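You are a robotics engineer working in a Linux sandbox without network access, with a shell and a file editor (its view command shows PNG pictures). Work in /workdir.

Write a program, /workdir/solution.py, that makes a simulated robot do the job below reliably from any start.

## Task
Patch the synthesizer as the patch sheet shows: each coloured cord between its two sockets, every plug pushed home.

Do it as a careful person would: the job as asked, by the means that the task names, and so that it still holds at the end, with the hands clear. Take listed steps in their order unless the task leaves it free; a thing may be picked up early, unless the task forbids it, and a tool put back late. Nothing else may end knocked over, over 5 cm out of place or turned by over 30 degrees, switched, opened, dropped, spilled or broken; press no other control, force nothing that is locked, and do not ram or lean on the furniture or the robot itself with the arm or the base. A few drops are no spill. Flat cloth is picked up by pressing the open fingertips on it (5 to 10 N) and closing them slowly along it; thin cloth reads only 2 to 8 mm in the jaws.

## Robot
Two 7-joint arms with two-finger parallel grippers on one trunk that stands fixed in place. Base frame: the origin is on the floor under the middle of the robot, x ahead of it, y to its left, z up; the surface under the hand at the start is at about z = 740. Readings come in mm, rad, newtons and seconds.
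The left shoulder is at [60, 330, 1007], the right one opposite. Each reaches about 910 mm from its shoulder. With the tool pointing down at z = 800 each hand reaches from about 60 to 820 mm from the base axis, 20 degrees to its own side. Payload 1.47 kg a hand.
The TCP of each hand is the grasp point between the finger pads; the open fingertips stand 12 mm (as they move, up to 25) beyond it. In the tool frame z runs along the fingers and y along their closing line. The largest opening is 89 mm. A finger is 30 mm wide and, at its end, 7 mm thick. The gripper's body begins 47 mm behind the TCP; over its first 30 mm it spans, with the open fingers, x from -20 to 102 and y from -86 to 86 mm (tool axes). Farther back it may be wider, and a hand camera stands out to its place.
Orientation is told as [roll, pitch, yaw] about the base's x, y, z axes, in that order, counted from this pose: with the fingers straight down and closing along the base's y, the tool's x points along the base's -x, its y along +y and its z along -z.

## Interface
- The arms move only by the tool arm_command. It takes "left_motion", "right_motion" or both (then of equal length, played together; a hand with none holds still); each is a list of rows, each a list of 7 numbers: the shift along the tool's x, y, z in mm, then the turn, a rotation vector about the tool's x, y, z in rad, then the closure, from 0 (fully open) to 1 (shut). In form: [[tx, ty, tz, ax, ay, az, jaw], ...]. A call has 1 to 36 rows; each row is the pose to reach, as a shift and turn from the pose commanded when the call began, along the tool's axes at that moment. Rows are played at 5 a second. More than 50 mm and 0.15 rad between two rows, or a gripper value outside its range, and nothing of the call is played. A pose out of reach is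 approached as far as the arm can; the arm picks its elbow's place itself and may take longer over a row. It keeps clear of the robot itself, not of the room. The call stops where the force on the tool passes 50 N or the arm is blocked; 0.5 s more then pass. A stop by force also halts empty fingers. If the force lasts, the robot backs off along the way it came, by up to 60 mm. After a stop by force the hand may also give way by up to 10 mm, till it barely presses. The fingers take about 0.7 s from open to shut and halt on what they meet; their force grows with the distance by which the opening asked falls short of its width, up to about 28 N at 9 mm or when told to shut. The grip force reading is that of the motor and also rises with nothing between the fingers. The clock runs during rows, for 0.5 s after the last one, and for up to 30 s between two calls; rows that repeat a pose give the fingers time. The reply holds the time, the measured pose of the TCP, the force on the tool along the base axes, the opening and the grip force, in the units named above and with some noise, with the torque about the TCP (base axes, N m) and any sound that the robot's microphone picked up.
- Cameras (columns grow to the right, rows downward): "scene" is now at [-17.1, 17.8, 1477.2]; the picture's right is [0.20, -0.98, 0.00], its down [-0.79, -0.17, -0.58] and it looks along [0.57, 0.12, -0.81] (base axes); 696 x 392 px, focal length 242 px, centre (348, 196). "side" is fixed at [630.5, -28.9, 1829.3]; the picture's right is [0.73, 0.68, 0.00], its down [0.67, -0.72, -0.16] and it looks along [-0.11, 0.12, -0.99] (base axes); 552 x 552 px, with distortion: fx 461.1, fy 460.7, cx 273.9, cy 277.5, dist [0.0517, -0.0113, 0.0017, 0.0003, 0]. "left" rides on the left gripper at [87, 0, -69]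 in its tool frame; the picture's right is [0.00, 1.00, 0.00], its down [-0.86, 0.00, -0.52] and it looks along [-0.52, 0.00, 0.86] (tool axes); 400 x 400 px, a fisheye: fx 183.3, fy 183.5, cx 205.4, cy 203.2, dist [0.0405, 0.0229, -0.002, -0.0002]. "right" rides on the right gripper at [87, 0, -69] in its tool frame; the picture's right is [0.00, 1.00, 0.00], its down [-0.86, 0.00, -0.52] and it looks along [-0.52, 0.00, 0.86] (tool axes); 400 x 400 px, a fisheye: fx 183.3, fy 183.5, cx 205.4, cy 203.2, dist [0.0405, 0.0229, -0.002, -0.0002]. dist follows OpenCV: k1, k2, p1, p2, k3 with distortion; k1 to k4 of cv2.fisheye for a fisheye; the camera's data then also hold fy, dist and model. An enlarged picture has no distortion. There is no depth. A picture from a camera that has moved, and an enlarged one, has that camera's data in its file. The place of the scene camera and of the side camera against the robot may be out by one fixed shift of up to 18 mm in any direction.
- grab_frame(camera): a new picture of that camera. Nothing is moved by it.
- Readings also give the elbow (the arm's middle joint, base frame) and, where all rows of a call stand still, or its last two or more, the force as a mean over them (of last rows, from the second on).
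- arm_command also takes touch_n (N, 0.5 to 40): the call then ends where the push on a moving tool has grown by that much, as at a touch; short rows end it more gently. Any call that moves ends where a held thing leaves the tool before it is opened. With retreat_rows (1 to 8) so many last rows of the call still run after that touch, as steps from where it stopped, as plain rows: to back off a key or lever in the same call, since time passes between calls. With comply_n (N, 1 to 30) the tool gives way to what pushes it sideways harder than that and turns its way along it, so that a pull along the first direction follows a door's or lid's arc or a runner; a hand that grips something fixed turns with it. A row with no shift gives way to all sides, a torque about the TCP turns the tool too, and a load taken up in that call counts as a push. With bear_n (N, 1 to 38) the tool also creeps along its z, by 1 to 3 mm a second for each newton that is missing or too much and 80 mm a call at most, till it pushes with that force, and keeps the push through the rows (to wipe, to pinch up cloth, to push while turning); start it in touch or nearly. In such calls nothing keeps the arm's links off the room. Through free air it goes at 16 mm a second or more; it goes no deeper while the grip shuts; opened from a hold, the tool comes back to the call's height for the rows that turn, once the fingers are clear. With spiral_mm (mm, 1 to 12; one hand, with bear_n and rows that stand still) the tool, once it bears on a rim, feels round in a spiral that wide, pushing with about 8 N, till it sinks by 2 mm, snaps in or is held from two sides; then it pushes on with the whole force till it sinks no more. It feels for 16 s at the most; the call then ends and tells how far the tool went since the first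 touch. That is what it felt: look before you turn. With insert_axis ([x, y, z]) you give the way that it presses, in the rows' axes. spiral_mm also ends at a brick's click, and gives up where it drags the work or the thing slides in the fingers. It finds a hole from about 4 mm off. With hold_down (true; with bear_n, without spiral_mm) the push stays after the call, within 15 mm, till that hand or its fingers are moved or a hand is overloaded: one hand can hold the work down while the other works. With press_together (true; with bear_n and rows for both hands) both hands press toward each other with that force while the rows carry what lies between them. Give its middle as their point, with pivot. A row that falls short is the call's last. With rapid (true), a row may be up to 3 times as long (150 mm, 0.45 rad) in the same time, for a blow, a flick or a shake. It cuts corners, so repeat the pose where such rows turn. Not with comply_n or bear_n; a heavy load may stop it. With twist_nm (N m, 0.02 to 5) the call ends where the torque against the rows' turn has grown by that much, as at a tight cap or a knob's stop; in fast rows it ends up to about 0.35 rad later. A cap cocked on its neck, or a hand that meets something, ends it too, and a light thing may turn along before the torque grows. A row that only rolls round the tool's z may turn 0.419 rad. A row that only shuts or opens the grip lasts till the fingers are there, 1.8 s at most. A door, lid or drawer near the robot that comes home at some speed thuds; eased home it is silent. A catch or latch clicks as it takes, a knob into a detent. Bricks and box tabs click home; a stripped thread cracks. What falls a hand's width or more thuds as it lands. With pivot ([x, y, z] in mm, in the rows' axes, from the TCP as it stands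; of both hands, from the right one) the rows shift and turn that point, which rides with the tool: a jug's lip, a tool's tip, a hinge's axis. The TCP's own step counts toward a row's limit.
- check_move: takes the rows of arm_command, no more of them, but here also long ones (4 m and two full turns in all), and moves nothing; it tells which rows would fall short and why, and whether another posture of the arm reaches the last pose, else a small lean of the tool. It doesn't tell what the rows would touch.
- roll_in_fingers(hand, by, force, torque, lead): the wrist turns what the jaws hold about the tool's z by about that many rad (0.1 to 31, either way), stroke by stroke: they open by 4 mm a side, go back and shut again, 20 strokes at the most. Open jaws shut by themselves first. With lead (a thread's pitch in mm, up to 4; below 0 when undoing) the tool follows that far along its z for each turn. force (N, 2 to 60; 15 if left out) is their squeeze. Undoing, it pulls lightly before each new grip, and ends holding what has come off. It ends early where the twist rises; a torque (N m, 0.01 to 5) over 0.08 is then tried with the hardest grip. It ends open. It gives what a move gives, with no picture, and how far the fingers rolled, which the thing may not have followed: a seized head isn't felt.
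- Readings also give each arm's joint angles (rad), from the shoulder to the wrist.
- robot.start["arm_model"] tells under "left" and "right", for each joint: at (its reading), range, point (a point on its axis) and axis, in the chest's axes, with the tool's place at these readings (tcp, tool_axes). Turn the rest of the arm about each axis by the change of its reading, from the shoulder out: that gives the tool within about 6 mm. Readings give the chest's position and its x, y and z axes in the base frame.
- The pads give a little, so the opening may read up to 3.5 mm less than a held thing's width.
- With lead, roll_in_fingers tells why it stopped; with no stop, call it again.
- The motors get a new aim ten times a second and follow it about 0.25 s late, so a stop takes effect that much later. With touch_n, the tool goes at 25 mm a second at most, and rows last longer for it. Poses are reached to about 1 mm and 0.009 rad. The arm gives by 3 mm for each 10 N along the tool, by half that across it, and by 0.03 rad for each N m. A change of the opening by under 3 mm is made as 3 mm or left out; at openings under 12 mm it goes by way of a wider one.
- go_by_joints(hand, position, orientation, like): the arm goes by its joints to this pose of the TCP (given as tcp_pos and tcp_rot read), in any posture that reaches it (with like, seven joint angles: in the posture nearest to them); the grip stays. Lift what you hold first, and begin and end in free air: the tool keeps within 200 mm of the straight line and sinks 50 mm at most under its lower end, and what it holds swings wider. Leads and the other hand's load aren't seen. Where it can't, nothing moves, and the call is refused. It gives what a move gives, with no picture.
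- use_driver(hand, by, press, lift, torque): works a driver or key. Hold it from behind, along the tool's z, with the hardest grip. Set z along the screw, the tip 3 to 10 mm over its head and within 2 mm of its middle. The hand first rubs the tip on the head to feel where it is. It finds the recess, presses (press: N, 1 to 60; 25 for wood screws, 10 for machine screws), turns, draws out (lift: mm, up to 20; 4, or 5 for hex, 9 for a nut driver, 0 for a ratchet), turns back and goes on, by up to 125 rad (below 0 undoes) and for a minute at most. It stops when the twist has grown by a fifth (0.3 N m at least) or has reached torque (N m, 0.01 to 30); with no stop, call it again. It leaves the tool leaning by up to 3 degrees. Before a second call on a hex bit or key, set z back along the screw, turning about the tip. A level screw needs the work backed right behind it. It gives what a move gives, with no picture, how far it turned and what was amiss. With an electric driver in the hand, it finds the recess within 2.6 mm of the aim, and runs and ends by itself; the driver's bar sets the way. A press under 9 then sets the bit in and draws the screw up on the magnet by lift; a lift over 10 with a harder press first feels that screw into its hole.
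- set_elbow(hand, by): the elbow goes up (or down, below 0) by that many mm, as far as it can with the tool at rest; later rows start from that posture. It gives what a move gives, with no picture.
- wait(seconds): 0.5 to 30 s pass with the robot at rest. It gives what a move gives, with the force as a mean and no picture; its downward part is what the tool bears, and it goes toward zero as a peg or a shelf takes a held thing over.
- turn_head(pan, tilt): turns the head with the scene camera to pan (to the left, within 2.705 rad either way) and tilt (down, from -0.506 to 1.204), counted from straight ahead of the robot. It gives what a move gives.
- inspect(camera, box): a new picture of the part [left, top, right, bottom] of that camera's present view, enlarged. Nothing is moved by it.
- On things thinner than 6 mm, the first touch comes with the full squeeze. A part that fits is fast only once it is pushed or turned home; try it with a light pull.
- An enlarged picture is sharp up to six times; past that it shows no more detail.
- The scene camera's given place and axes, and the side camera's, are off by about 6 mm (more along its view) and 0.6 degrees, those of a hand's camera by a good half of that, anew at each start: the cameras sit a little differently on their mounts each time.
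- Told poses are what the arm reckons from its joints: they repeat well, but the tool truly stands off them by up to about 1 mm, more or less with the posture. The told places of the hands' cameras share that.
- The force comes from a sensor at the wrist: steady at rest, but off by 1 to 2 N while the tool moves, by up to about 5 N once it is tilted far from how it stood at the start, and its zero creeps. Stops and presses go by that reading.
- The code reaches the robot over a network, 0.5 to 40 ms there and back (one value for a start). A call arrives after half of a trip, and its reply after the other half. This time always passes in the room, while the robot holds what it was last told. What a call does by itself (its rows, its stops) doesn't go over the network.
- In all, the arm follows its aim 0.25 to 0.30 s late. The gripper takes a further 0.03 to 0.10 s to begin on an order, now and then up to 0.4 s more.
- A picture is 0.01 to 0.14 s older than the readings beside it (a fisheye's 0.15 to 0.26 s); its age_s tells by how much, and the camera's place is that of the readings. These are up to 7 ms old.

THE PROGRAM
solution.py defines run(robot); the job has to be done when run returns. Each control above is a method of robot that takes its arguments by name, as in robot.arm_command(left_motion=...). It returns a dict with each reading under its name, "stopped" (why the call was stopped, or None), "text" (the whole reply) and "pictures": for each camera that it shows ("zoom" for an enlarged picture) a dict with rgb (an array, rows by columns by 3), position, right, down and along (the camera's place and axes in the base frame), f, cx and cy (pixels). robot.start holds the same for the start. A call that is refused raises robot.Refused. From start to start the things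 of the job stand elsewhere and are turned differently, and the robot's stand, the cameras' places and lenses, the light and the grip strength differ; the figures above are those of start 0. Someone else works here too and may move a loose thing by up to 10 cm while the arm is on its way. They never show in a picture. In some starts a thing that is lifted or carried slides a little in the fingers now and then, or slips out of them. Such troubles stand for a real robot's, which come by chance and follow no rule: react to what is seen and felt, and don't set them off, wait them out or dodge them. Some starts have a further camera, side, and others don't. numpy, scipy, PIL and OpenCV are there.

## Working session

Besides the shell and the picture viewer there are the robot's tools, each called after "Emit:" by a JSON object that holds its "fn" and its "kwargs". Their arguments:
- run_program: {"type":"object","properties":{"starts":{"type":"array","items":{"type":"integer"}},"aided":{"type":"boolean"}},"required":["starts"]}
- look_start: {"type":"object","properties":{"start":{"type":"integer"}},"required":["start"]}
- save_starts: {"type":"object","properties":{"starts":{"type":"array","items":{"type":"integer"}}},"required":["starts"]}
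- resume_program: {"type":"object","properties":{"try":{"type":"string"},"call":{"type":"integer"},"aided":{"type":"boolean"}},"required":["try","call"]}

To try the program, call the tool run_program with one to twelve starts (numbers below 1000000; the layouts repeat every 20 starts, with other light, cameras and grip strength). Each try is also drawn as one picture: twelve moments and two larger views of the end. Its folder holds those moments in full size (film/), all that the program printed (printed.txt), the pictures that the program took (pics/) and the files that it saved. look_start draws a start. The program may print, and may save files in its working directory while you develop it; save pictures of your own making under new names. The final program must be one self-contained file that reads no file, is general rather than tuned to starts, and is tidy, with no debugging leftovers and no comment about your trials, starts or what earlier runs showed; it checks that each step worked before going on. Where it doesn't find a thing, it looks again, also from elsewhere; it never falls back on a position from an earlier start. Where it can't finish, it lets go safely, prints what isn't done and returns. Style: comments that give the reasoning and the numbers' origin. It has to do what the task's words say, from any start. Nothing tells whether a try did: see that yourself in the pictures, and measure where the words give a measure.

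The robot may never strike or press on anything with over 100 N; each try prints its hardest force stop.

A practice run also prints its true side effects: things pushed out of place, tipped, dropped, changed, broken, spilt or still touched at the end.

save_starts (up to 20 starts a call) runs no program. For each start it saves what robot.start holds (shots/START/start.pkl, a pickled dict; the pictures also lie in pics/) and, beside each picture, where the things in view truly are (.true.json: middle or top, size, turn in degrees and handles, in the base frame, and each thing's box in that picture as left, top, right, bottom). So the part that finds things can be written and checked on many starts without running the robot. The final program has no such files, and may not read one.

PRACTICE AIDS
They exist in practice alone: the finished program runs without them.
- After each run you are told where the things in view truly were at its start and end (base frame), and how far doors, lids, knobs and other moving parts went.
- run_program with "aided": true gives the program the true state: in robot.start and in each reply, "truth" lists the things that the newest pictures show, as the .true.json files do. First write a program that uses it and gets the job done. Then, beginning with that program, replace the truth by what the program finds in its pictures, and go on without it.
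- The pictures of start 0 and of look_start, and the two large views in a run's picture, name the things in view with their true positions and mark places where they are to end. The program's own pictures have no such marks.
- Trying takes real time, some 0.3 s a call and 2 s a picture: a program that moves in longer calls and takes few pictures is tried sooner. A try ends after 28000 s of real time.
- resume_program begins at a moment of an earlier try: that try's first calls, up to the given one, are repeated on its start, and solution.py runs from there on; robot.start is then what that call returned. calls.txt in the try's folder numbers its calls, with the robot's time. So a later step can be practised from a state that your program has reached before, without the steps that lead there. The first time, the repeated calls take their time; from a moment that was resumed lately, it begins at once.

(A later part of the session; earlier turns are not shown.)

```bash
cd /workdir && sed -n 255,306p src/70_task.py; cat src/58_room.py
```

```text
                self.let_go(former.picker)
            elif plan.grasp.stride(former.grasp, 25, 0.6) < 1:
                self.log("plan", plan.socket, "c%.1f" % plan.cost, plan.grasp.z, *((plan.meeting.place, np.degrees(azimuth(plan.meeting.z)), plan.roll, plan.lean, np.degrees(wrap(plan.yaw)), plan.height, 'tw', np.degrees(plan.twist)) if plan.socket else ()))  # DBG
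                return plan
        raise Trouble(f"the {plan.plug.colour} plug is seen differently each time")

    def holding(self, radius):
        """Check by the jaws' width that they hold the plug's part of that radius; the pads give by up to 1 mm."""
        hand, colour, _ = self.load
        width = self.body.width(hand)
        if not 2 * radius - 1.5 < width < 2 * radius + 1:
            raise Trouble(f"the {hand} hand holds {width:.1f} mm, not the {colour} plug's {2 * radius:.1f}")

    def pick(self, plan):
        """Pinch the plug's pin. The fingers feel for the table, since the arm knows its height only to 1 mm."""
        body, hand, plug = self.body, plan.picker, plan.plug
        body.move(hand, plan.grasp.shifted(-20 * UP), step=20, settle=1)
        stopped = body.glide(hand, plan.grasp + -2 * UP, step=4, touch_n=3)
        self.log("down", stopped, body.pose(hand).place - plan.grasp.place, body.force(hand))  # DBG
        if body.pose(hand).stride(plan.grasp, 4, 0.05) > 1:
            raise Trouble(f"the fingers met something beside the {plug.colour} plug")
        width = body.grip(hand, 0)
        self.log("pinch", width, body.force(hand))  # DBG
        self.load = hand, plug.colour, pinched(body.pose(hand), plug, plan.roll)
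        try:
            self.holding(PIN_R)
        except Trouble:
            self.let_go(hand)
            raise

    def hand_over(self, plan):
        """Offer the plug, and take it by the body with the other hand."""
        body, (picker, colour, held) = self.body, self.load
        setter = OTHER[picker]
        body.move(picker, *plan.lift, plan.meeting @ held.inverse(), step=30)
        self.log("offered", body.width(picker), body.force(picker), body.joints(picker))  # DBG
        self.holding(PIN_R)
        body.swing(setter, plan.wait)
        pose = body.pose(picker) @ held
        body.move(setter, *approach(pose, plan.lean)[:2], opening=40, step=25, settle=2)
        view = body.look(setter, pose.point(np.outer([TAIL, TIP], UP)), 22)
        # The picker's jaws leave the plug free only in their own plane, which this camera faces.
        free = np.cross(body.pose(picker).y, pose.z)
        seen = fit_plug([view], Plug(colour, pose.place, pose.z), [3 * free, 4 * pose.z], [0.1 * free])
        self.log("offer seen", (seen.middle - pose.place) @ pose.axes, seen.axis @ pose.axes, seen.score, self.truth(colour, seen.middle))  # DBG
        if seen.score < 0.45:
            raise Trouble(f"the {colour} plug is not seen in the {picker} hand")
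        pose = Pose(seen.middle, axes(seen.axis, pose.x))
        body.move(setter, *approach(pose, plan.lean)[2:], step=12, settle=1)
        width = body.grip(setter, 0)
        self.log("grip", width, body.force(setter), body.force(picker))  # DBG
        if not 2 * BODY_R - 1.5 < width < 2 * BODY_R + 1:
# ---------------------------------------------------------------------------------------------------- the room

class Room:
    """What is known of the table and the things on it."""

    def __init__(self, panel, sheet, table):
        self.panel, self.sheet, self.table = panel, sheet, table
        self.plugged = {}  # socket: colour
        self.litter = {}   # colour: the points of the table where that cord was last seen

    def floor(self, point):
        return PANEL_Z if self.panel.outside(point) < 0 else TABLE_Z

    def anchor(self, socket):
        """Where the cord of a plug in this socket can first bend."""
        return self.panel.socket(*socket) + (BODY_FRONT - TAIL + 25) * UP

    def free(self, points, but):
        """The level distance from the points to the nearest lying cord of any colour but one, up to 200 mm."""
        spots = np.vstack([[[1e4, 1e4]], *(spots for colour, spots in self.litter.items() if colour != but)])
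        return np.minimum(spatial.cKDTree(spots).query(points[..., :2])[0], 200)

    def hurdle(self, socket, way):
        """How high the tip of a cord's first plug is carried to a socket. Plugs stand 40 mm high, but the lower it
        comes in, from the heading way, the less the other one is dragged after it."""
        place = self.panel.socket(*socket)
        near = [distance_to_segment(self.panel.socket(*s), place, place + 200 * heading(way)) for s in self.plugged]
        return 60.0 if min(near, default=99) < 26 else 30.0

    def crowding(self, balls):
        """The cost of an arm's nearness to the table, the case, its plugs, the sheet and the robot's trunk."""
        height, aside = balls[..., 2], self.panel.outside(balls)
        behind = (balls - self.panel.middle) @ self.panel.back > 1.5 * ROW_PITCH  # there the knobs stand, 20 mm high
        hard = np.minimum(height - TABLE_Z, np.hypot(np.maximum(aside, 0), np.maximum(height - PANEL_Z - 20 * behind, 0)))
        for socket in self.plugged:
            place = self.panel.socket(*socket)
            hard = np.minimum(hard, distance_to_segment(balls, place, place + 25 * UP) + 2)
        trunk = (balls[..., 0] - BALL_R)[..., :len(HAND_BALLS)].min(-1)
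        # The fingers' ball has to come close. For the rest of the arm, the cords that arch over the panel count too.
        arches = np.hypot(np.maximum(aside + 20, 0), np.maximum(height - PANEL_Z - 90, 0)) - BALL_R
        return (worse((hard - BALL_R)[..., 0], 5, -10) + worse((hard - BALL_R)[..., 1:].min(-1), 22, -8)
                + worse((self.sheet.distance(balls) - BALL_R).min(-1), 50, 10) + worse(trunk, 170, 90)
                + bool(self.plugged) * np.clip(-arches[..., 3:].min(-1) / 15, 0, 3))
```

```bash
cd /workdir && cat src/60_plan.py
```

```text
# ---------------------------------------------------------------------------------------------------- planning

# The picker's 30 mm wide fingers cover the pin from 5 mm before the body on. Shut, they end 25.3 mm beyond the TCP.
# Their ends are rounded and ride over a pin that they take too high, so they go 10 mm under its axis, or to the table.
PINCH, PINCH_DEPTH, FINGER_LENGTH = 25.0, 15.0, 25.3
# The setter holds the body's back 20 mm, which keeps its fingertips 10 mm off the panel and leaves the cord 40 mm
# to bend out under the palm.
PAD_ON_PLUG, PAD_ON_TOOL = -14.0, 16.0
TETHER = 190.0   # how far apart two plugs' tails may be, 25 mm up the cord each: 267 mm of cord, less 25 to spare
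DANGLE_Z = 1060.0  # with one plug this high the other hangs free
NO_WAY = 40.0    # a cost from which on a move is not tried


def worse(value, good, bad):
    """A cost that is 0 up to good and grows as a square, to NO_WAY at bad."""
    return NO_WAY * np.maximum(0, (value - good) / (bad - good)) ** 2


def pinch_pose(plug, facing, lean, floor):
    """The picker's pose on a lying plug's pin. Its camera is on the cord's side for facing = 1, on the tip's for -1;
    its top leans toward the tip by lean."""
    ahead = heading(azimuth(plug.axis))
    down = -np.multiply.outer(np.cos(lean), UP) - np.multiply.outer(np.sin(lean), ahead)
    pose = Pose(plug.at(PINCH) - PINCH_DEPTH * down, axes(down, -np.multiply.outer(facing, ahead)))
    corner = pose.place[..., 2] - FINGER_LENGTH * np.cos(lean) - 15 * np.abs(np.sin(lean))
    return pose + np.multiply.outer(np.maximum(0, floor - corner), UP)


def viewpoints(grasp, facing):
    """Two poses from which the picker's camera looks steeply down on the plug's body, past its own fingers."""
    return [grasp.shifted(np.multiply.outer(facing - 1, [35, 0, 0]) + [0, aside, -65]) for aside in (35, -35)]


def pinched(tool, plug, roll):
    """The plug's pose in the picker's axes once the jaws have centred it. A plug's z points to its tip; its x is the
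    side that the setter's camera will be on, here so far round the plug from the picker's y."""
    middle, axis = tool.inverse().point(plug.middle), plug.axis @ tool.axes
    return Pose(middle * [1, 0, 1], axes(axis * [1, 0, 1], np.array([0, 1, 0])) @ turn(np.multiply.outer(roll, UP)))


def grip_pose(lean):
    """The setter's pose in the plug's axes. Leaning toward the shoulder gives 270 mm more reach a radian."""
    return Pose(PAD_ON_PLUG * UP, turn(np.multiply.outer(lean, [0, 1, 0]))).shifted(-PAD_ON_TOOL * UP)


def upright(socket, height, yaw):
    """The pose of a plug whose tip is so high over a socket."""
    return Pose(socket + (height + TIP) * UP, axes(-UP, heading(yaw)))


def approach(plug_pose, lean):
    """The setter's way onto a plug, from the upper side so that the cord is brushed down: wait, look, near, hold."""
    return [plug_pose.shifted(offset) @ grip_pose(lean) for offset in ([55, 0, -100], [25, 0, -45], [8, 0, -8], [0, 0, 0])]


def withdrawal(tool):
    """The picker's way off a plug that it has handed over."""
    return [tool.shifted(-70 * UP), tool.shifted(-120 * UP) + np.multiply.outer(np.maximum(0, 1000 - tool.place[..., 2]), UP)]


def plug_yaw(pose):
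    """The heading of a plug's x once its tip is tilted straight down."""
    return azimuth(pose.x + pose.x[..., 2:] / (1 - pose.z[..., 2:]) * pose.z)


def dome(radius, top):
    """How high a plug's tip is carried at that distance from its cord's fast end: as high as the cord allows, for
    finished loops stand up to 110 mm over the panel, and a pin that drags one along pinches it."""
    return np.clip(np.sqrt(np.maximum((TETHER - 10) ** 2 - radius ** 2, 0)) - 30, 60, top)


def roundabout(lying, meeting, goal, anchor, top):
    """The poses by which a plug goes from the hand-over to its socket while its cord is fast at anchor, and the twist
    that the cord has then. It goes round the anchor in the sense in which it turns itself: the other way round, its
    cord would wind about the pin and keep it from going home."""
    first, start, end = (azimuth(pose.place - anchor) for pose in (lying, meeting, goal))
    spin = wrap(plug_yaw(goal) - plug_yaw(meeting))
    arc = wrap(plug_yaw(meeting) - start) + spin - wrap(plug_yaw(goal) - end)
    vias = []
    for share in (0.15, 0.45, 0.75):
        radius = np.clip((1 - share) * span(meeting.place - anchor) + share * span(goal.place - anchor), 70, 160)
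        place = anchor + radius[:, None] * heading(start + share * arc)
        place[:, 2] = PANEL_Z + TIP + dome(radius, top)
        vias.append(Pose(place, meeting.toward(goal, share).axes))
    # A flat arch that is swung round one foot turns its other foot twice as far.
    twist = (wrap(azimuth(lying.z) - first) + wrap(plug_yaw(meeting) - plug_yaw(lying)) + spin
             - 2 * (wrap(start - first) + arc))
    return vias, twist


@functools.cache
def parking(arm, hand):
    """The posture in which a hand is out of the head camera's way and of the other hand's."""
    return arm.posture(Pose([340, 430 * SIDE[hand], 1080], axes(-UP, heading(0.0))))[0]


class Planner:
    """Chooses among many ways of doing each step by following them all with the arms' models."""

    def __init__(self, arms, room):
        self.arms, self.room = arms, room
        self.parked = {hand: arms[hand].balls(parking(arms[hand], hand)) for hand in HANDS}
        self.random, self.whim = np.random.default_rng(0), 0.0

    def varied(self, cost):
        """The costs, shuffled a little for a step that has failed, so that it is not done the same way again."""
        return cost + self.whim * self.random.random(np.shape(cost))

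    def reach(self, hand, points):
        return span(points - self.arms[hand].shoulder)

    def raised(self, hand, pose, z):
        """The pose lifted to z and drawn in as far as the reach shrinks: 715 mm at z = 850, 610 at 1100."""
        out = pose.place - self.arms[hand].shoulder
        excess = np.maximum(0, span(out) - np.interp(z, (850, 1100), (690, 570)))
        return pose + (np.multiply.outer(z - pose.place[..., 2], UP) - excess[..., None] * heading(azimuth(out)))

    def cost(self, hand, q, miss):
        balls = self.arms[hand].balls(q)
        return (self.arms[hand].strain(q) + worse(miss, 0.002, 0.01) + self.room.crowding(balls)
                + worse(gap(balls, self.parked[OTHER[hand]]), 20, -20))

    def follow(self, hand, poses, q=None):
        """Follow the poses from the postures q, or from the best for the first pose. Gives the postures at all the
        poses and the cost of the worst moment."""
        arm = self.arms[hand]
        q, miss = arm.posture(poses[0]) if q is None else (q, 0.0)
        postures, cost = [q], self.cost(hand, q, miss)
        for start, end in zip(poses, poses[1:]):
            count = int(np.ceil(start.stride(end, 80, 0.35) + 1e-6))
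            for share in np.arange(1, count + 1) / count:
                pose = start.toward(end, share)
                q, miss = arm.solve(pose, np.broadcast_to(q, (*pose.place.shape[:-1], 7)), 4, 0.1)
                cost = np.maximum(cost, self.cost(hand, q, miss))
            postures.append(q)
        return postures, cost

    def picks(self, hand, plug, tethered):
        """The ways to pinch a plug and to lift it, the best for each way that the hand can face."""
        # Upright fingers reach deepest; they lean only for a steep plug, or for the sake of the arm.
        slope = -np.arcsin(plug.axis[2])
        facing, extra = choices((1.0, -1.0), (0.0, 0.1, -0.1, 0.2, -0.2))
        lean = np.clip(slope - np.clip(slope, -0.22, 0.22) + extra, -0.35, 0.35)
        grasp = pinch_pose(plug, facing, lean, self.room.floor(plug.at(PINCH)))
        path = [self.raised(hand, grasp, 940.0), *viewpoints(grasp, facing), grasp]
        if tethered:
            path.append(grasp + 45 * UP)
        else:
            # The cord is drawn out from under whatever lies on it, then lifted till its other end hangs free, and
            # taken to the front along the case's side.
            panel = self.room.panel
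            path.append(grasp + (30 * heading(azimuth(plug.axis)) + 45 * UP))
            path.append(self.raised(hand, grasp + -60 * panel.back, DANGLE_Z))
            behind = np.maximum(0, (path[-1].place - panel.middle) @ panel.back - CASE[0] + 140)
            path.append(path[-1] + -np.multiply.outer(behind, panel.back))
        postures, cost = self.follow(hand, path)
        cost = self.varied(cost + 10 * np.abs(extra) + 600 * np.maximum(0, extra) * np.clip(slope, 0, 0.2) + (facing < 0)
                           + worse(self.reach(hand, grasp.place), 600, 1100))
        best = {min(np.flatnonzero(facing == way), key=cost.__getitem__) for way in (1, -1)}
        return [Plan(cost=cost[i], picker=hand, facing=facing[i], above=postures[0][i], grasp=grasp[i],
                     lift=[pose[i] for pose in path[4:]], lifted=postures[-1][i]) for i in best if cost[i] < NO_WAY]

    def landing(self, socket, partner, colour):
        """The heading from a socket in which the cord's other plug had best lie, and its cost. That plug has to be
        on free table, within reach of a hand whose fellow reaches the partner socket."""
        room = self.room
        ways = np.arange(36) * np.pi / 18
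        line = room.panel.socket(*socket) + np.multiply.outer([125, 160, 195, 230, 260], heading(ways))
        line[..., 2] = TABLE_Z
        reach = np.min([worse(self.reach(hand, line[2]), 600, 900) + worse(self.reach(hand, line[2]), 330, 150)
                        + worse(self.reach(OTHER[hand], room.panel.socket(*partner)), 690, 800) for hand in HANDS], 0)
        cost = (reach + worse(room.panel.outside(line[0]), 80, -40) + worse(inside(room.table, line[3]), 60, -20)
                + worse(room.sheet.distance(line[3]), 200, 50) + worse(room.free(line[:2], colour).min(0), 30, -70)
                + worse(room.free(line[2:], colour).min(0), 60, -30) + np.cos(ways - room.panel.yaw) + 1)
        # The farther that plug has to go round this one, the more the cord gets twisted.
        around = np.abs(wrap(ways - azimuth(room.panel.socket(*partner) - room.panel.socket(*socket))))
        cost = self.varied(cost + worse(around, 2.0, 4.8))
        return ways[cost.argmin()], cost.min()

    def insertions(self, hand, socket, cord_way, height):
        """The ways to hold a plug over and in a socket; its cord leaves the hand on the side away from the camera."""
        yaw, lean = choices(np.arange(18) * np.pi / 9, (0.0, 0.15, -0.15, 0.3, -0.3))
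        place = self.room.panel.socket(*socket)
        path = [upright(place, h, yaw) @ grip_pose(lean) for h in (height, BODY_FRONT - TIP)]
        postures, cost = self.follow(hand, path)
        cost = self.varied(cost + 8 * np.abs(lean) + worse(np.abs(wrap(yaw + np.pi - cord_way)), 0.5, 6.0))
        best = np.argsort(cost)[:12]
        best = best[cost[best] < NO_WAY]
        return yaw[best], lean[best], postures[0][best], cost[best]

    def meetings(self, anchor):
        """Poses of a plug for the hand-over, and their costs. It points down at a slant so that its cord hangs to
        one side; a cord that is fast at anchor has to lead there."""
        if anchor is None:
            x, y, way = choices((320, 380, 440, 500), (-220, -75, 75, 220), np.arange(12) * np.pi / 6)
            places = np.column_stack([x, y, np.full(len(x), DANGLE_Z - 40)])
        else:
            radius, z, around, aside = choices((130, 170, 210), (860, 900), np.arange(18) * np.pi / 9, (-0.6, 0, 0.6))
            places, way = anchor + radius[:, None] * heading(around), around + aside
            places[:, 2] = z
        poses = Pose(places, axes(np.sin(0.6) * heading(way) - np.cos(0.6) * UP, UP))
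        if anchor is None:  # should it slip, the cord has to fall on the table
            hanging = places - 60 * heading(way)
            cost = worse(self.room.panel.outside(hanging), 90, -30) + worse(inside(self.room.table, hanging), 150, -30)
        else:
            cost = (worse(np.linalg.norm(poses.point((TAIL - 25) * UP) - anchor, axis=1), TETHER - 15, TETHER + 15)
                    + worse(self.room.panel.outside(places), 70, -40) + 2 * np.abs(aside))
        return poses[cost < NO_WAY / 2], self.varied(cost[cost < NO_WAY / 2])

    def transfer(self, pick, plug, socket, anchor, cord_way):
        """The best way from a pick to a socket, or None. cord_way is the heading from the socket to the anchor, or
        to where the other plug is to lie."""
        picker, setter = pick.picker, OTHER[pick.picker]
        place = self.room.panel.socket(*socket)
        top = np.interp(self.reach(setter, place), (665, 690), (120, 60))  # the reach shrinks with the height
        height = self.room.hurdle(socket, cord_way) if anchor is None else dome(span(place - anchor), top)
        yaw, lean, over, set_cost = self.insertions(setter, socket, cord_way, height)
        poses, cost = self.meetings(anchor)
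        if not len(yaw) or not len(cost):
            return None
        # Crossed exactly, the setter's knuckle would graze the picker's camera; 0.45 rad to either side clears it.
        index, roll = choices(np.arange(len(cost)), (0.45, -0.45, np.pi + 0.45, np.pi - 0.45))
        offer = poses[index] @ pinched(pick.grasp, plug, roll).inverse()
        # The picker turns by less than 2.4 rad and never holds the plug from below.
        keep = (np.linalg.norm(rotvec(pick.lift[-1].axes.T @ offer.axes), axis=1) < 2.4) & (offer.z[:, 2] < 0.45)
        if not keep.any():
            return None
        index, roll, offer = index[keep], roll[keep], offer[keep]
        (_, *offered), pick_cost = self.follow(picker, [pick.lift[-1], offer, *withdrawal(offer)], pick.lifted)
        offered.append((offered[-1] + parking(self.arms[picker], picker)) / 2)
        # A wrist that reaches round to the setter's side would have to go home under the setter's arm.
        pick_cost = (pick_cost + cost[index] + np.linalg.norm(offer.place - pick.lift[-1].place, axis=1) / 400
                     + worse(-SIDE[picker] * offer.point(-250 * UP)[:, 1], 0, 220))

        m, s = choices(np.argsort(pick_cost)[:60], np.arange(len(yaw)))
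        meeting, goal = poses[index[m]], upright(place, height, yaw[s])
        if anchor is None:  # the dangling plug touches down tip first 230 mm out, and topples as the hand goes on
            vias, twist = [upright(place + 280 * heading(cord_way), DANGLE_Z - 110 - PANEL_Z, yaw[s])], 0.0
        else:
            vias, twist = roundabout(pick.grasp @ pinched(pick.grasp, plug, roll[m]), meeting, goal, anchor, top)
        path = [pose @ grip_pose(lean[s]) for pose in (goal, *vias[::-1])] + approach(meeting, lean[s])[::-1]
        postures, carry_cost = self.follow(setter, path, over[s])
        taking = [self.arms[setter].balls(q) for q in postures[-4:]]
        giving = [self.arms[picker].balls(q[m]) for q in offered]
        apart = np.min([gap(balls, giving[0]) for balls in taking] + [gap(taking[0], balls) for balls in giving], 0)
        total = (pick.cost + pick_cost[m] + set_cost[s] + carry_cost + worse(apart, 10, -4)
                 + np.linalg.norm(rotvec(flip(meeting.axes) @ goal.axes), axis=1) / 2 + worse(np.abs(twist), 2.6, 8.5))
        i = total.argmin()
        if total[i] > NO_WAY:
            return None
        twist = twist + 0 * total  # DBG
        return Plan(**{**vars(pick), "cost": total[i]}, plug=plug, socket=socket, roll=roll[m[i]], meeting=meeting[i],
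                    twist=twist[i],  # DBG
                    wait=postures[-1][i], lean=lean[s[i]], yaw=yaw[s[i]], vias=[via[i] for via in vias], height=height,
                    top=top if anchor is None else height)

    def laying(self, hand, start, q, held, colour, socket, way):
        """The best way from the pose start to lay a held plug down, as poses, and its cost. A cord that is fast in
        a socket is laid from there toward the heading way; a free one is laid out in front of the case, toward the
        other hand."""
        room = self.room
        if socket is not None:
            aside, radius = choices((0, 0.3, -0.3, 0.6, -0.6), (190, 205))
            way = way + aside
            places = room.panel.socket(*socket) + radius[:, None] * heading(way)
            cost = (5 * np.abs(aside) + (radius < 200) + worse(room.free(places, colour), 50, -70)
                    + worse(room.panel.outside(places), 70, -10))
        else:
            x, y, way = choices(np.arange(280, 561, 40), (-180, -90, 0, 90), -np.pi / 2 + np.arange(-3, 4) * 0.3)
            places, way = np.column_stack([x, y * SIDE[hand], x * 0]), way * SIDE[hand]
            line = places - np.multiply.outer(np.arange(-40, 380, 30), heading(way))
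            cost = (worse(self.reach(OTHER[hand], places), 540, 760) + worse(room.free(line, colour).min(0), 40, -90)
                    + worse(inside(room.table, line).min(0), 70, 0) + worse(room.panel.outside(line).min(0), 70, 0))
        # The plug comes down as flat as the hand allows: a setter, whose z is the plug's, slants at 0.8 rad.
        slant = 0.8 * (held.z[2] > 0.7)
        lying = axes(np.cos(slant) * heading(way) - np.sin(slant) * UP, UP)
        lying = Pose(places * [1, 1, 0] + (TABLE_Z + BODY_R + 1 + TIP * np.sin(slant)) * UP, lying)
        down = min((lying @ Pose(0 * UP, turn(roll * UP)) @ held.inverse() for roll in np.arange(4) * np.pi / 2),
                   key=lambda tool: tool.z[0, 2] - 0.1 * tool.x[0, 2])
        corner = down.place[:, 2] + FINGER_LENGTH * down.z[:, 2] - 15 * np.abs(down.x[:, 2])
        down = down + np.multiply.outer(np.maximum(0, TABLE_Z + 1.2 - corner), UP)
        path = [down + 70 * UP, down]
        if socket is None:
            path.insert(0, down + (-270 * heading(way) + (DANGLE_Z - TABLE_Z - 30) * UP))
        cost = cost + self.follow(hand, [start, *path], q)[1]
        return [pose[cost.argmin()] for pose in path], cost.min()
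```

```bash
cd /workdir && cat src/10_view.py src/20_panel.py src/30_plugs.py
```

```text
# ---------------------------------------------------------------------------------------------------- pictures

class View:
    """An enlarged (pinhole) picture, with the camera's place and its axes: right, down and along as columns."""

    def __init__(self, picture, place, camera_axes):
        self.picture, self.place, self.axes = picture, place, camera_axes
        self.rgb = np.asarray(picture["rgb"], np.float32)
        self.f = float(picture["f"])
        self.centre = np.array([picture["cx"], picture["cy"]], float)
        self.maps = {}

    def fixed(self, fix):
        """The same picture with the camera shifted and turned in its own axes."""
        other = copy.copy(self)
        other.place, other.axes = self.place + self.axes @ fix[:3], self.axes @ turn(fix[3:])
        return other

    def project(self, points):
        local = (np.asarray(points, float) - self.place) @ self.axes
        return self.centre + self.f * local[..., :2] / np.maximum(local[..., 2:], 1e-3)

    def ray(self, pixels):
        flat = (np.asarray(pixels, float) - self.centre) / self.f
        return unit(np.concatenate([flat, np.ones_like(flat[..., :1])], -1) @ self.axes.T)

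    def on_plane(self, pixels, point, normal=UP):
        rays = self.ray(pixels)
        return self.place + rays * (np.dot(point - self.place, normal) / (rays @ normal))[..., None]

    def pixel_size(self, point):
        return float(np.dot(point - self.place, self.axes[:, 2])) / self.f

    def sees(self, points, margin=0):
        uv = self.project(points)
        return ((uv >= margin) & (uv <= np.array(self.rgb.shape[1::-1]) - 1 - margin)).all(-1)

    def sample(self, image, points):
        """Values of a map of this picture's size where the points (rows by columns by 3) show; 0 outside it."""
        uv = np.clip(self.project(points), -9, 9999).astype(np.float32)
        return cv2.remap(image, uv[..., 0], uv[..., 1], cv2.INTER_LINEAR)

    def grey(self):
        return self.rgb.mean(2)


def level_grid(middle, half_x, half_y, step=1.0, yaw=0.0):
    """Points of a level patch; its rows run along the heading yaw and its columns to the left of that."""
    x, y = np.meshgrid(np.arange(-half_x, half_x + step / 2, step), np.arange(-half_y, half_y + step / 2, step),
                       indexing="ij")
    return middle + x[..., None] * heading(yaw) + y[..., None] * heading(yaw + np.pi / 2)


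def corners(middle, half_x, half_y):
    return middle + np.column_stack(choices((-half_x, half_x), (-half_y, half_y), (0,)))


def blur(image, sigma):
    return cv2.GaussianBlur(image, (0, 0), sigma)


def annulus(inner, outer):
    """A kernel that takes the mean between two radii."""
    n = int(np.ceil(outer))
    r = np.hypot(*np.mgrid[-n:n + 1, -n:n + 1])
    kernel = np.clip(outer + 0.5 - r, 0, 1) * np.clip(r - inner + 0.5, 0, 1)
    return (kernel / kernel.sum()).astype(np.float32)


# ---------------------------------------------------------------------------------------------------- synthesizer

class Panel:
    """Where the synthesizer stands: the middle of its sockets, and the heading from its front to its back."""

    def __init__(self, middle, yaw):
        self.middle, self.yaw = np.array(middle, float), float(yaw)
        self.back, self.left = heading(yaw), heading(yaw + np.pi / 2)

    def socket(self, row, col):
        return self.middle + (1 - row) * ROW_PITCH * self.back + (2.5 - col) * COL_PITCH * self.left

    def sockets(self):
        return np.array([self.socket(*s) for s in SOCKETS])

    def outside(self, points):
        """Level distance from the case; below 0 over it."""
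        offset = np.asarray(points) - self.middle
        x, y = offset @ self.back, offset @ self.left
        dx, dy = np.maximum(CASE[0] - x, x - CASE[1]), np.abs(y) - CASE[2]
        return np.hypot(np.maximum(dx, 0), np.maximum(dy, 0)) + np.minimum(np.maximum(dx, dy), 0)

    def hides(self, view, points, margin):
        """Whether the case, grown by margin, stands between the camera and these points of the table."""
        pixels = view.project(points)
        heights = np.linspace(TABLE_Z, PANEL_Z + margin, 4)
        return np.any([self.outside(view.on_plane(pixels, z * UP)) < margin for z in heights], 0)


def ring_map(view, grid):
    """How much each point of a 1 mm grid looks like a socket's middle (0.35 for a clear one, 0 for none): an even
    ring, 0.75 darker in log brightness than the panel. Knobs are far darker and uneven. The glossy hole can mirror
    a lamp, so it is left out."""
    light = np.log(view.sample(view.grey(), grid) + 8)
    ring, square, around = (cv2.filter2D(image, -1, annulus(*radii)) for image, radii in
                            ((light, (4.8, 7.0)), (light ** 2, (4.8, 7.0)), (light, (9.4, 11))))
    uneven = np.sqrt(np.maximum(square - ring ** 2, 0))
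    seen = cv2.erode(view.sees(grid).astype(np.uint8), np.ones((21, 21)), borderValue=1)
    return np.maximum(0.6 - np.abs(around - ring - 0.75) - 1.5 * uneven, 0) * seen


def find_panel(view, middle, half_x, half_y, least=14):
    """The best fit of the whole socket grid, or None when too few sockets show."""
    grid = level_grid(np.array([middle[0], middle[1], PANEL_Z]), half_x, half_y)
    rings = ring_map(view, grid)
    # Wide peaks forgive the few mm by which an uncalibrated view is stretched.
    wide = np.pad(blur(cv2.dilate(rings, np.ones((5, 5))), 1.2), 130)
    rows, cols = rings.shape
    best = (0, None)
    for yaw in np.arange(-1.0, 1.0, 0.02):
        offsets = np.rint(Panel(np.zeros(3), yaw).sockets()[:, :2]).astype(int) + 130
        total = sum(wide[i:i + rows, j:j + cols] for i, j in offsets)
        if total.max() > best[0]:
            peak = np.unravel_index(total.argmax(), total.shape)
            count = sum(wide[i + peak[0], j + peak[1]] > 0.12 for i, j in offsets)
            best = (total.max(), Panel(grid[peak], yaw) if count >= least else None)
    return best[1]


def ring_centre(view, guess, reach=5):
    """The pixel of the socket's middle within reach of guess, from a circle through the outer edge of its ring.
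    None unless over half of that edge is seen."""
    grid = level_grid(guess, reach + 13, reach + 13)
    near = ring_map(view, grid)[13:-13, 13:-13]
    if near.max() < 0.08:
        return None
    middle = grid[13:-13, 13:-13][np.unravel_index(near.argmax(), near.shape)]
    spokes = np.array([heading(a) for a in np.arange(48) * np.pi / 24])
    radii = np.arange(RING_R - 2.6, RING_R + 2.6, 0.1)
    smooth = max(2.0, 6 * view.pixel_size(guess))
    for _ in range(2):
        profile = view.sample(view.grey(), middle + spokes[:, None] * radii[:, None])
        rise = ndimage.gaussian_filter1d(profile, smooth, axis=1, order=1, mode="nearest")
        edge = radii[rise.argmax(1)]
        good = rise.max(1) > 0.5 * np.median(rise.max(1))
        model = np.column_stack([spokes[:, :2], np.ones(len(spokes))])
        fit = np.array([0, 0, np.median(edge)])
        for limit in (1.5, 0.8, 0.4, 0.3):
            keep = good & (np.abs(edge - model @ fit) < limit)
            if keep.sum() < 8:
                return None
            fit = np.linalg.lstsq(model[keep], edge[keep], rcond=None)[0]
        middle = middle + [fit[0], fit[1], 0]
    return view.project(middle) if keep.sum() > 26 and abs(fit[2] - RING_R) < 0.9 else None


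def rings_in(view, panel):
    """The sockets whose rings show clearly, each with its pixel."""
    found = {s: ring_centre(view, panel.socket(*s), 6) for s in SOCKETS}
    return {s: pixel for s, pixel in found.items() if pixel is not None}


def fit_panel(sights, panel, loose):
    """The panel's place that fits best the rings in some views, each given with its camera's name, and with it the
    shift and turn of each camera in loose, which tells how many mm and rad that one may be off."""

    def unpack(x):
        return Panel([x[0], x[1], PANEL_Z], x[2]), dict(zip(loose, x[3:].reshape(-1, 6)))

    def misses(x):
        guess, fixes = unpack(x)
        parts = [fixes[name] / np.repeat(loose[name], 3) for name in loose]
        for name, view, rings in sights:
            seen = view.fixed(fixes.get(name, np.zeros(6))).on_plane(list(rings.values()), guess.middle)
            # A ring's middle is found to about a third of a pixel, and to 0.3 mm with the arm's own errors.
            parts.append((seen - [guess.socket(*s) for s in rings])[:, :2].ravel() / 0.3)
        return np.concatenate(parts)

    start = [*panel.middle[:2], panel.yaw, *np.zeros(6 * len(loose))]
    return unpack(optimize.least_squares(misses, start, loss="soft_l1", f_scale=2.0, x_scale="jac").x)


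def print_map(view, grid):
    """The panel's dark print as seen from above, whatever the light."""
    step = np.linalg.norm(grid[0, 1] - grid[0, 0])
    light = np.log(view.sample(blur(view.grey(), 0.4 * step / view.pixel_size(grid.mean((0, 1))) + 0.3), grid) + 20)
    seen = cv2.erode(view.sees(grid).astype(np.uint8), np.ones((7, 7)))
    return np.clip(blur(light, 1.2 / step) - blur(light, 6 / step), -0.3, 0.3) * seen


def face_grid(panel, margin, step):
    return level_grid(panel.middle + (CASE[0] + CASE[1]) / 2 * panel.back, (CASE[1] - CASE[0]) / 2 + margin,
                      CASE[2] + margin, step, panel.yaw)


def track_panel(view, panel, face, reach, swing):
    """Where the face, a print_map of the empty panel at 2 mm, is now: within reach mm and swing rad of panel.
    Labels and rim tell the columns apart even when plugs, cords and fingers cover half of it. Also gives the match."""
    best = (-1.0, panel)
    for yaw in panel.yaw + np.arange(-swing, swing + 0.01, 0.025):
        turned = Panel(panel.middle, yaw)
        match = cv2.matchTemplate(print_map(view, face_grid(turned, reach, 2.0)), face, cv2.TM_CCORR)
        i, j = np.unravel_index(match.argmax(), match.shape)
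        if match[i, j] > best[0]:
            best = (match[i, j], Panel(panel.middle + (2 * i - reach) * turned.back + (2 * j - reach) * turned.left, yaw))
    return best[1], float(best[0] / np.sum(face ** 2))


# ---------------------------------------------------------------------------------------------------- plugs

# Hue in degrees after white balance, and how far it may stray: about half the way to the next colour.
HUES = {"red": (3, 14), "orange": (30, 13), "yellow": (56, 16), "green": (132, 40), "blue": (215, 28),
        "purple": (271, 28)}
COLOURS = ("white", *HUES)


def balanced(view):
    """The picture without its colour cast: table, panel and sheet are grey, and fill most of it."""
    pixels = view.rgb[::4, ::4].reshape(-1, 3)
    top = pixels.max(1)
    grey = pixels[(pixels.min(1) > 0.68 * top) & (top > 40) & (top < 245)]
    cast = np.median(grey / grey.mean(1, keepdims=True), axis=0) if len(grey) > 100 else np.ones(3)
    rgb = (view.rgb / cast).astype(np.float32)
    return np.where(view.rgb > 250, rgb.max(2, keepdims=True), rgb)  # a channel that is cut off stays the top one


def colour_map(view, colour):
    """How much each pixel shows a cord of that colour, from 0 to 1."""
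    if colour not in view.maps:
        hue, saturation, value = cv2.split(cv2.cvtColor(balanced(view), cv2.COLOR_RGB2HSV))
        if colour == "white":  # twice as bright as the table, which is the picture's middle grey
            middle = value[(value > 35) & (value < 170)]
            table = np.median(middle) if middle.size else 100.0
            share = np.clip((value / table - 1.3) / 0.5, 0, 1) * np.clip((0.3 - saturation) / 0.1, 0, 1)
        else:  # cords have a saturation of 0.45 to 0.75
            stray = np.abs((hue - HUES[colour][0] + 180) % 360 - 180) / HUES[colour][1]
            share = np.clip((saturation * value / (value + 25) - 0.14) / 0.2, 0, 1) * np.clip(3.5 - 3 * stray, 0, 1)
        view.maps[colour] = share.astype(np.float32)
    return view.maps[colour]


class Plug:
    """A plug as seen: its middle, the way its tip points, and how well its outline fitted (1 at best)."""

    def __init__(self, colour, middle, axis, score=0.0):
        self.colour, self.middle, self.axis, self.score = colour, np.asarray(middle, float), unit(axis), score

    def at(self, along):
        return self.middle + np.multiply.outer(along, self.axis)


def outline_score(view, share, colour, middles, directions, slack):
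    """For many poses at once: the colour slack mm inside the body's outline minus that slack mm outside it."""
    sight = unit(middles - view.place)
    cosine = np.sum(sight * directions, 1, keepdims=True)
    side = unit(np.cross(directions, sight) + 1e-9)
    bulge = np.cross(side, directions) * -np.sign(cosine)  # where the front rim sticks out farthest in the picture
    lengthwise = slack / np.sqrt(np.maximum(1 - cosine ** 2, 0.2))
    inside, outside = [], []
    for along, sign in itertools.product(np.linspace(BODY_BACK + 3, BODY_FRONT - 3, 5), (1, -1)):
        inside.append(along * directions + sign * (BODY_R - slack) * side)
        outside.append(along * directions + sign * (BODY_R + slack) * side)
    # The strain relief hides the middle of the back rim; on the front one a bright pin would pass for white.
    front = (0.75, 0.85) if colour == "white" else (0.2, 0.5, 0.8)
    for end, way, places in ((BODY_FRONT, 1, front), (BODY_BACK, -1, (0.8,))):
        for aside, sign in itertools.product(places, (1, -1)):
            rim = end * directions + BODY_R * (sign * aside * side + way * np.sqrt(1 - aside ** 2) * bulge)
            inside.append(rim - way * lengthwise * directions)
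            outside.append(rim + way * lengthwise * directions)
    step = view.sample(share, middles + np.array(inside)) - view.sample(share, middles + np.array(outside))
    return step.mean(0)


def fit_plug(views, plug, shifts, tilts, rounds=(3.0, 3.0, 2.2, 2.2, 1.5, 1.5, 1.2, 1.0, 1.0, 1.0)):
    """The pose near plug whose outline fits the views best. shifts and tilts are the ways, each as long as its
    uncertainty, in which its middle and its axis are free. A cloud of poses is narrowed down round by round."""
    free = len(shifts) + len(tilts)
    random = np.random.default_rng(0)
    mean, spread = np.zeros(free), np.eye(free)
    body = plug.at((BODY_BACK + BODY_FRONT) / 2)

    def poses(cloud):
        directions = unit(plug.axis + cloud[:, len(shifts):] @ np.array(tilts))
        return body + cloud[:, :len(shifts)] @ np.array(shifts) - (BODY_BACK + BODY_FRONT) / 2 * directions, directions

    def scores(cloud, slack, soft):
        return np.mean([outline_score(v, blur(colour_map(v, plug.colour), soft / v.pixel_size(body)), plug.colour,
                                      *poses(cloud), slack) for v in views], 0)

    for slack in rounds:
        cloud = random.multivariate_normal(mean, spread, 300 * free)
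        best = cloud[np.argsort(scores(cloud, slack, 0.7 * slack))[-15 * free:]]
        mean, spread = best.mean(0), 2 * np.cov(best.T) + 1e-6 * np.eye(free)
    middle, axis = poses(mean[None])
    return Plug(plug.colour, middle[0], axis[0], float(scores(mean[None], 1.8, 0.3)[0]))


def cord_side(view, plug):
    """From -1 to 1: how surely the cord leaves the plug at the end that is taken for its back. The strain relief has
    the cord's colour and the pin has not; a pin may mirror something white, but nothing goes on from it."""
    along, aside = np.mgrid[-70:71, -40:41]
    side = unit(np.cross(plug.axis, plug.middle - view.place))
    share = view.sample(colour_map(view, plug.colour),
                        plug.at(along + (BODY_BACK + BODY_FRONT) / 2) + aside[..., None] * side)
    parts = ndimage.label((share > 0.4) & ((np.abs(along) > 17) | (np.abs(aside) > 10)))[0]

    def cord_at(out):
        stub = (np.abs(out - 21) < 4) & (np.abs(aside) < 3)
        joined = np.isin(parts, parts[stub & (parts > 0)]) & ((out > 50) | (np.abs(aside) > 6))
        return (share[stub].mean() + min(joined.sum() / 80, 1)) / 2

    return float(cord_at(-along) - cord_at(along))


def plugs_in(view, colour, grid, allowed):
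    """The plugs that lie level at the allowed points of a 1 mm grid, the clearest first."""
    share = colour_map(view, colour)
    # A cord alone fills half of a 12 mm disc, a plug all of it; what also fills a wide ring is something bigger.
    thick, around = (cv2.filter2D(view.sample(share, grid), -1, annulus(*radii)) for radii in ((-1, 6), (10, 16)))
    thick *= allowed & (around < 0.55)
    soft = blur(share, 1.5 / view.pixel_size(grid[0, 0]))
    found = []
    while thick.max() > 0.72 and len(found) < 12:
        peak = grid[np.unravel_index(thick.argmax(), thick.shape)]
        near = np.linalg.norm(grid - peak, axis=2)
        spots = grid[(near < 14) & (thick > thick.max() - 0.12)][::3]
        ways = np.array([heading(a) for a in np.arange(36) * np.pi / 18])
        directions = np.tile(ways, (len(spots), 1))
        middles = np.repeat(spots, len(ways), 0) - (BODY_BACK + BODY_FRONT) / 2 * directions
        best = outline_score(view, soft, colour, middles, directions, 2.5).argmax()
        plug = Plug(colour, middles[best], directions[best])
        if cord_side(view, plug) < 0:
            plug = Plug(colour, plug.at(BODY_BACK + BODY_FRONT), -plug.axis)
        plug = fit_plug([view], plug, 2 * np.eye(3)[:2], [0.1 * np.cross(UP, plug.axis)], (2.2, 1.5, 1.5, 1.2, 1.2))
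        thick[(near < 6) | (distance_to_segment(grid, *plug.at([BODY_BACK - 5, BODY_FRONT])) < 10)] = 0
        found.append(plug)
    return sorted((p for p in found if p.score > 0.5 and cord_side(view, p) > 0.15), key=lambda p: -p.score)


def vacant(view, colour, socket):
    """Whether a socket has lost its plug. Crossing cords hide 0.7 of a plug at the most. A white plug cannot be told
    from the panel, but it hides the socket's ring."""
    if colour == "white":
        return ring_centre(view, socket) is not None
    side = unit(np.cross(UP, socket - view.place))
    body = socket + np.outer(np.arange(4, 26, 3), UP)[:, None] + np.outer([-4, 0, 4], side)
    return view.sample(colour_map(view, colour), body).mean() < 0.15


def standing(view, colour, socket):
    """How much of a plug's colour shows where its body stands when it is home, how much higher than that its outline
    fits best, and how well."""
    home = Plug(colour, socket + BODY_FRONT * UP, -UP)
    side = unit(np.cross(UP, socket - view.place))
    share = view.sample(colour_map(view, colour), home.at(np.arange(-20, 2, 3.0))[:, None] + np.outer([-4, 0, 4], side))
    seen = fit_plug([view], home, [4 * UP, side], [1e-3 * side], (2.2, 1.5, 1.5, 1.2))
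    return float(share.mean()), float(seen.middle[2] - home.middle[2]), seen.score
```

```bash
cd /workdir && python3 dev/st.py 028_start{0..7} 028_start{10,11,13,16}
```

```text
0 b22+ b03+(190) o15+ o14+(-21) r11+ r02+(-99) p10+ p13+(-21) y21+ y04+(16) g23+ g05+(-35) w00S w01+(205)
1 b22S b03+(157) w00+ w01+(235) g23+ g05+(211) y21+ y04+(-59) o15+ o14+(31) p10+ p13+(-53) r11S !1174 U1186 r11S r02+(-50)
2 p13+ p10+(4) o15+ o14S(72) r11S/f2 r02+(-112) w00+ w01+(216) g23S g05+(195) y21+ y04S(-93)/f4 b22S/f4 b03+(35)
3 b22+ b03S(180) g23+ g05+(252) p13S p10+(59) y21S y04+(-81) o15+ o14+(28) U930 !1075 !1105 !1142 !1166 !1196 !1244 r02+ U1351 !1448 r11+ U1568 !1654 r11+ !1767 U1776 !1858 !1888 !1927 r11+
4 b22+ b03+(161) p10+ p13+(-26) o15+ o14+(99) y21+ y04+(-127) g23S/f2 !920 g05+(-25) r11+ r02+(-60) w00+ w01+(-93)
5 b22+ b03+(195) r11+ r02S(-1) p13+ p10+(-45) y21+ y04+(-58) !712 o14+ o15+(1) wlay !975 g05+ g23+(130) w01+ wlay wlay w00+(203)
6 r11S r02+(169) y21+ y04+(218) p10+ p13+(0) w01+ w00+(-47) g23+ !835 !865 o15+ o14+(0) b22+ b03+(93) g05+ U1305 !1387 !1405 !1440 !1477 !1504 !1553 !1596 !1617 !1640 !1667 !1688 !1735 !1779
7 r11+ r02S(-102) p13+ p10+(43) o15+ o14+(20) g23+ g05+(194) y21+ y04+(-71) w00+ wlay w01+(-197) b22S b03+(140)
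10 r11+ r02+(-106) w00+ w01+(-102)/f3 p13+ p10+(15) o15+ o14+(45) g05+ g23+(205) y21S y04+(-70) b22S b03+(199)
11 b22S b03+(-37) y21+ y04+(-59) g23S g05+(-50) p13+ p10+(115) o15+ o14+(-230) r11S/f5 r02S(-4) wlay wlay w00+ wlay wlay wlay U1683 wlay wlay wlay
13 p13+ p10+(-16) o15+ o14+(43) r11+ r02S(-115) y21+ y04+(-111) g23+ g05+(222) w00+ w01S(162) b22+ b03+(-132)
16 p13+ p10+(-44) y21+ y04S(177) o14+ o15+(15) r11S/f2 U732 !745 U753 !764 U773 !784 U793 !805 U814 !827 U836 !848 U857 !983 !1022 !1123 !1150 !1253 !1371 !1403 !1503 !1540 !1648 !1757 !1800 !1837 !1875 !1915 !1956 !1996
```

```bash
cd /workdir && cat dev/l.sh; echo; dev/l.sh 028_start3 850 1080 'nudge|standing' 200 | head -70
```

```text
#!/bin/bash
# l.sh RUN t0 t1 [grep -v pattern]: log lines between two times
awk -v a=$2 -v b=$3 '$1>=a && $1<=b' /workdir/runs/$1/log.txt | grep -v "${4:-sheet\|panel}" | sed -E "s/ +/ /g; s/\[ /[/g; s/ \]/]/g; s/'TRUE-est', //; s/stopped in row/stop/" | cut -c1-${5:-170}

 852.1 ---- call 461
 852.1 track scene 0.74 1.98
 852.1 standing b22:1.00/0.6/0.99R b03:0.78/1.2/0.53 g23:1.00/1.3/0.92R g05:0.62/1.7/0.54 p13:0.20/13.7/0.21 p10:1.00/0.4/0.90R y21:0.67/-0.4/0.55 y04:1.00/-1.3/0.97 o15:1.00/-1.0/0.99
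 852.1 scan o(434,-226,-130|0.87)
 852.1 PLAN orange (1, 4) left c5.5 f1
 863.1 examine [436.27 -227.19 747.66] [-0.63 -0.78 0.02] 1.0 moved [1.99 -0.95 0.66] None
 863.1 plan (1, 4) c8.7 [0. 0. -1.] [448.72 -47.68 900.] 160.0 0.45 0.0 40.0 120.0 tw 28.27
 868.3 down stop 7 [-0.3 -0.22 -0.5] [0. -0.6 0.4]
 869.3 pinch 6.4 [-0.2 -0.4 0.1]
 874.1 offered 6.4 [-0.4 -0.4 -0.1] [0.39 0.76 -0.13 2.15 -1.28 -1.36 0.81]
 879.0 offer seen [-0.85 -1.77 0.35] [-0.01 -0.01 1.] 0.98 None
 882.3 grip 13.6 [-0.2 0. 0.1] [0.2 -0.1 -0.4]
 898.7 hover 13.6 [-0.2 0.5 -0.2] [0.62 0.54 -0.24 1.3 0.12 1.33 -0.32]
 898.7 track right 0.27 1.98
 902.2 ring [-0.7 0.36 0.]
 903.7 aligned [-0.4 0.3 0.7] None
 906.3 feel 0 0 None 9.83 [0.2 0.2 0.9]
 907.5 nudge 4.0 11.63 [-1.3 -0.9 3.4]
 908.7 nudge 4.0 13.03 [-1.4 -1.5 6.9]
 909.9 nudge 4.0 18.03 [-0.3 -0.3 4.9]
 911.1 note right [-2.9 -1. 10.] []
 911.1 nudge 4.0 19.13 [-2.5 -1.3 9.3]
 912.2 note right [-3.6 -1.4 14.2] []
 912.2 nudge 4.0 20.23 [-3.2 -1.7 13.5]
 913.5 note right [-3.2 -1.2 18.] []
 913.5 nudge 4.0 20.82 [-2.8 -1.5 17.3]
 914.6 note right [-0.7 0.7 15.] []
 914.6 nudge 2.82 25.01 [-0.3 0.4 14.3]
 915.8 note right [-0.7 -0.5 15.] []
 915.8 nudge 4.0 28.72 [-0.3 -0.8 14.3]
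 917.0 note right [-1.7 0.1 17.1] ['heard: snap']
 917.0 nudge 4.0 31.21 [-1.3 -0.2 16.4]
 918.4 note right [3.9 2.6 6.6] []
 918.4 nudge -7 31.21 [4.3 2.3 5.9]
 919.6 nudge -2.95 31.22 [4.3 1.9 2.4]
 919.6 in 31.22 [3.9 2.2 3.1] None
 930.4 ---- call 501
 930.4 track scene 0.8 0.0
 930.4 LEFT purple (1, 3)
 930.4 standing b22:1.00/0.7/0.97R b03:0.79/1.1/0.53 g23:1.00/1.4/0.91R g05:0.50/2.1/0.55 p10:1.00/0.5/0.91R y21:0.67/-0.7/0.55 y04:0.42/1.1/0.51 o15:1.00/-0.5/0.99 o14:0.88/11.5/0.76
 930.4 scan 
 930.4 UNPLUG purple
 936.9 track right 0.44 1.98
 944.8 note right [-2. -3.9 9.1] []
 944.8 regrip 13.2 [-2. -3.9 9.1]
 946.0 nudge -4 22.58 [1.6 1.4 -2.8]
 947.2 nudge -4 22.58 [3.8 3.1 -7.5]
 948.4 nudge -4 22.52 [2.4 3. -11.1]
 949.6 note right [-1.5 -2.5 -9.7] []
 949.6 nudge -4 18.84 [-1.3 -0.4 -16.6]
 950.8 note right [-0.7 -2.7 -10.3] []
 950.8 nudge -4 15.24 [-0.5 -0.6 -17.2]
 952.0 nudge -4 4.82 [-1.1 -1.1 -10.8]
 953.1 note right [-1.2 -3.4 0.] ['heard: pop']
 953.1 nudge -4 -3.51 [-1. -1.3 -6.9]
 968.6 note right [3.8 7.3 -12.9] []
 972.2 stop right None [361.2 -111.2 875.] [1.2 -4.19 7.59] [-0.3 0.5 0.4] row 14 (right hand): the held thing left the tool; the commanded pose
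 980.9 ---- call 524
 980.9 track scene 0.08 122.07
 980.9 LEFT blue (2, 2)
 980.9 LEFT blue (0, 3)
 980.9 LEFT green (2, 3)
 980.9 LEFT green (0, 5)
 980.9 LEFT yellow (2, 1)
 980.9 LEFT yellow (0, 4)
 980.9 LEFT orange (1, 5)
 980.9 LEFT orange (1, 4)
 980.9 standing 
 980.9 scan r(718,282,168|0.88) r(725,321,169|0.86) y(392,-160,161|0.85) g(503,-345,144|0.80) b(486,-246,150|0.79) p(283,-118,120|0.71) o(526,-58,7|0.71) w(389,-173,89|0.69) o(459,-305,149|0.66) y(516
 980.9 PLAN red (1, 1) left c6.0 f1
```

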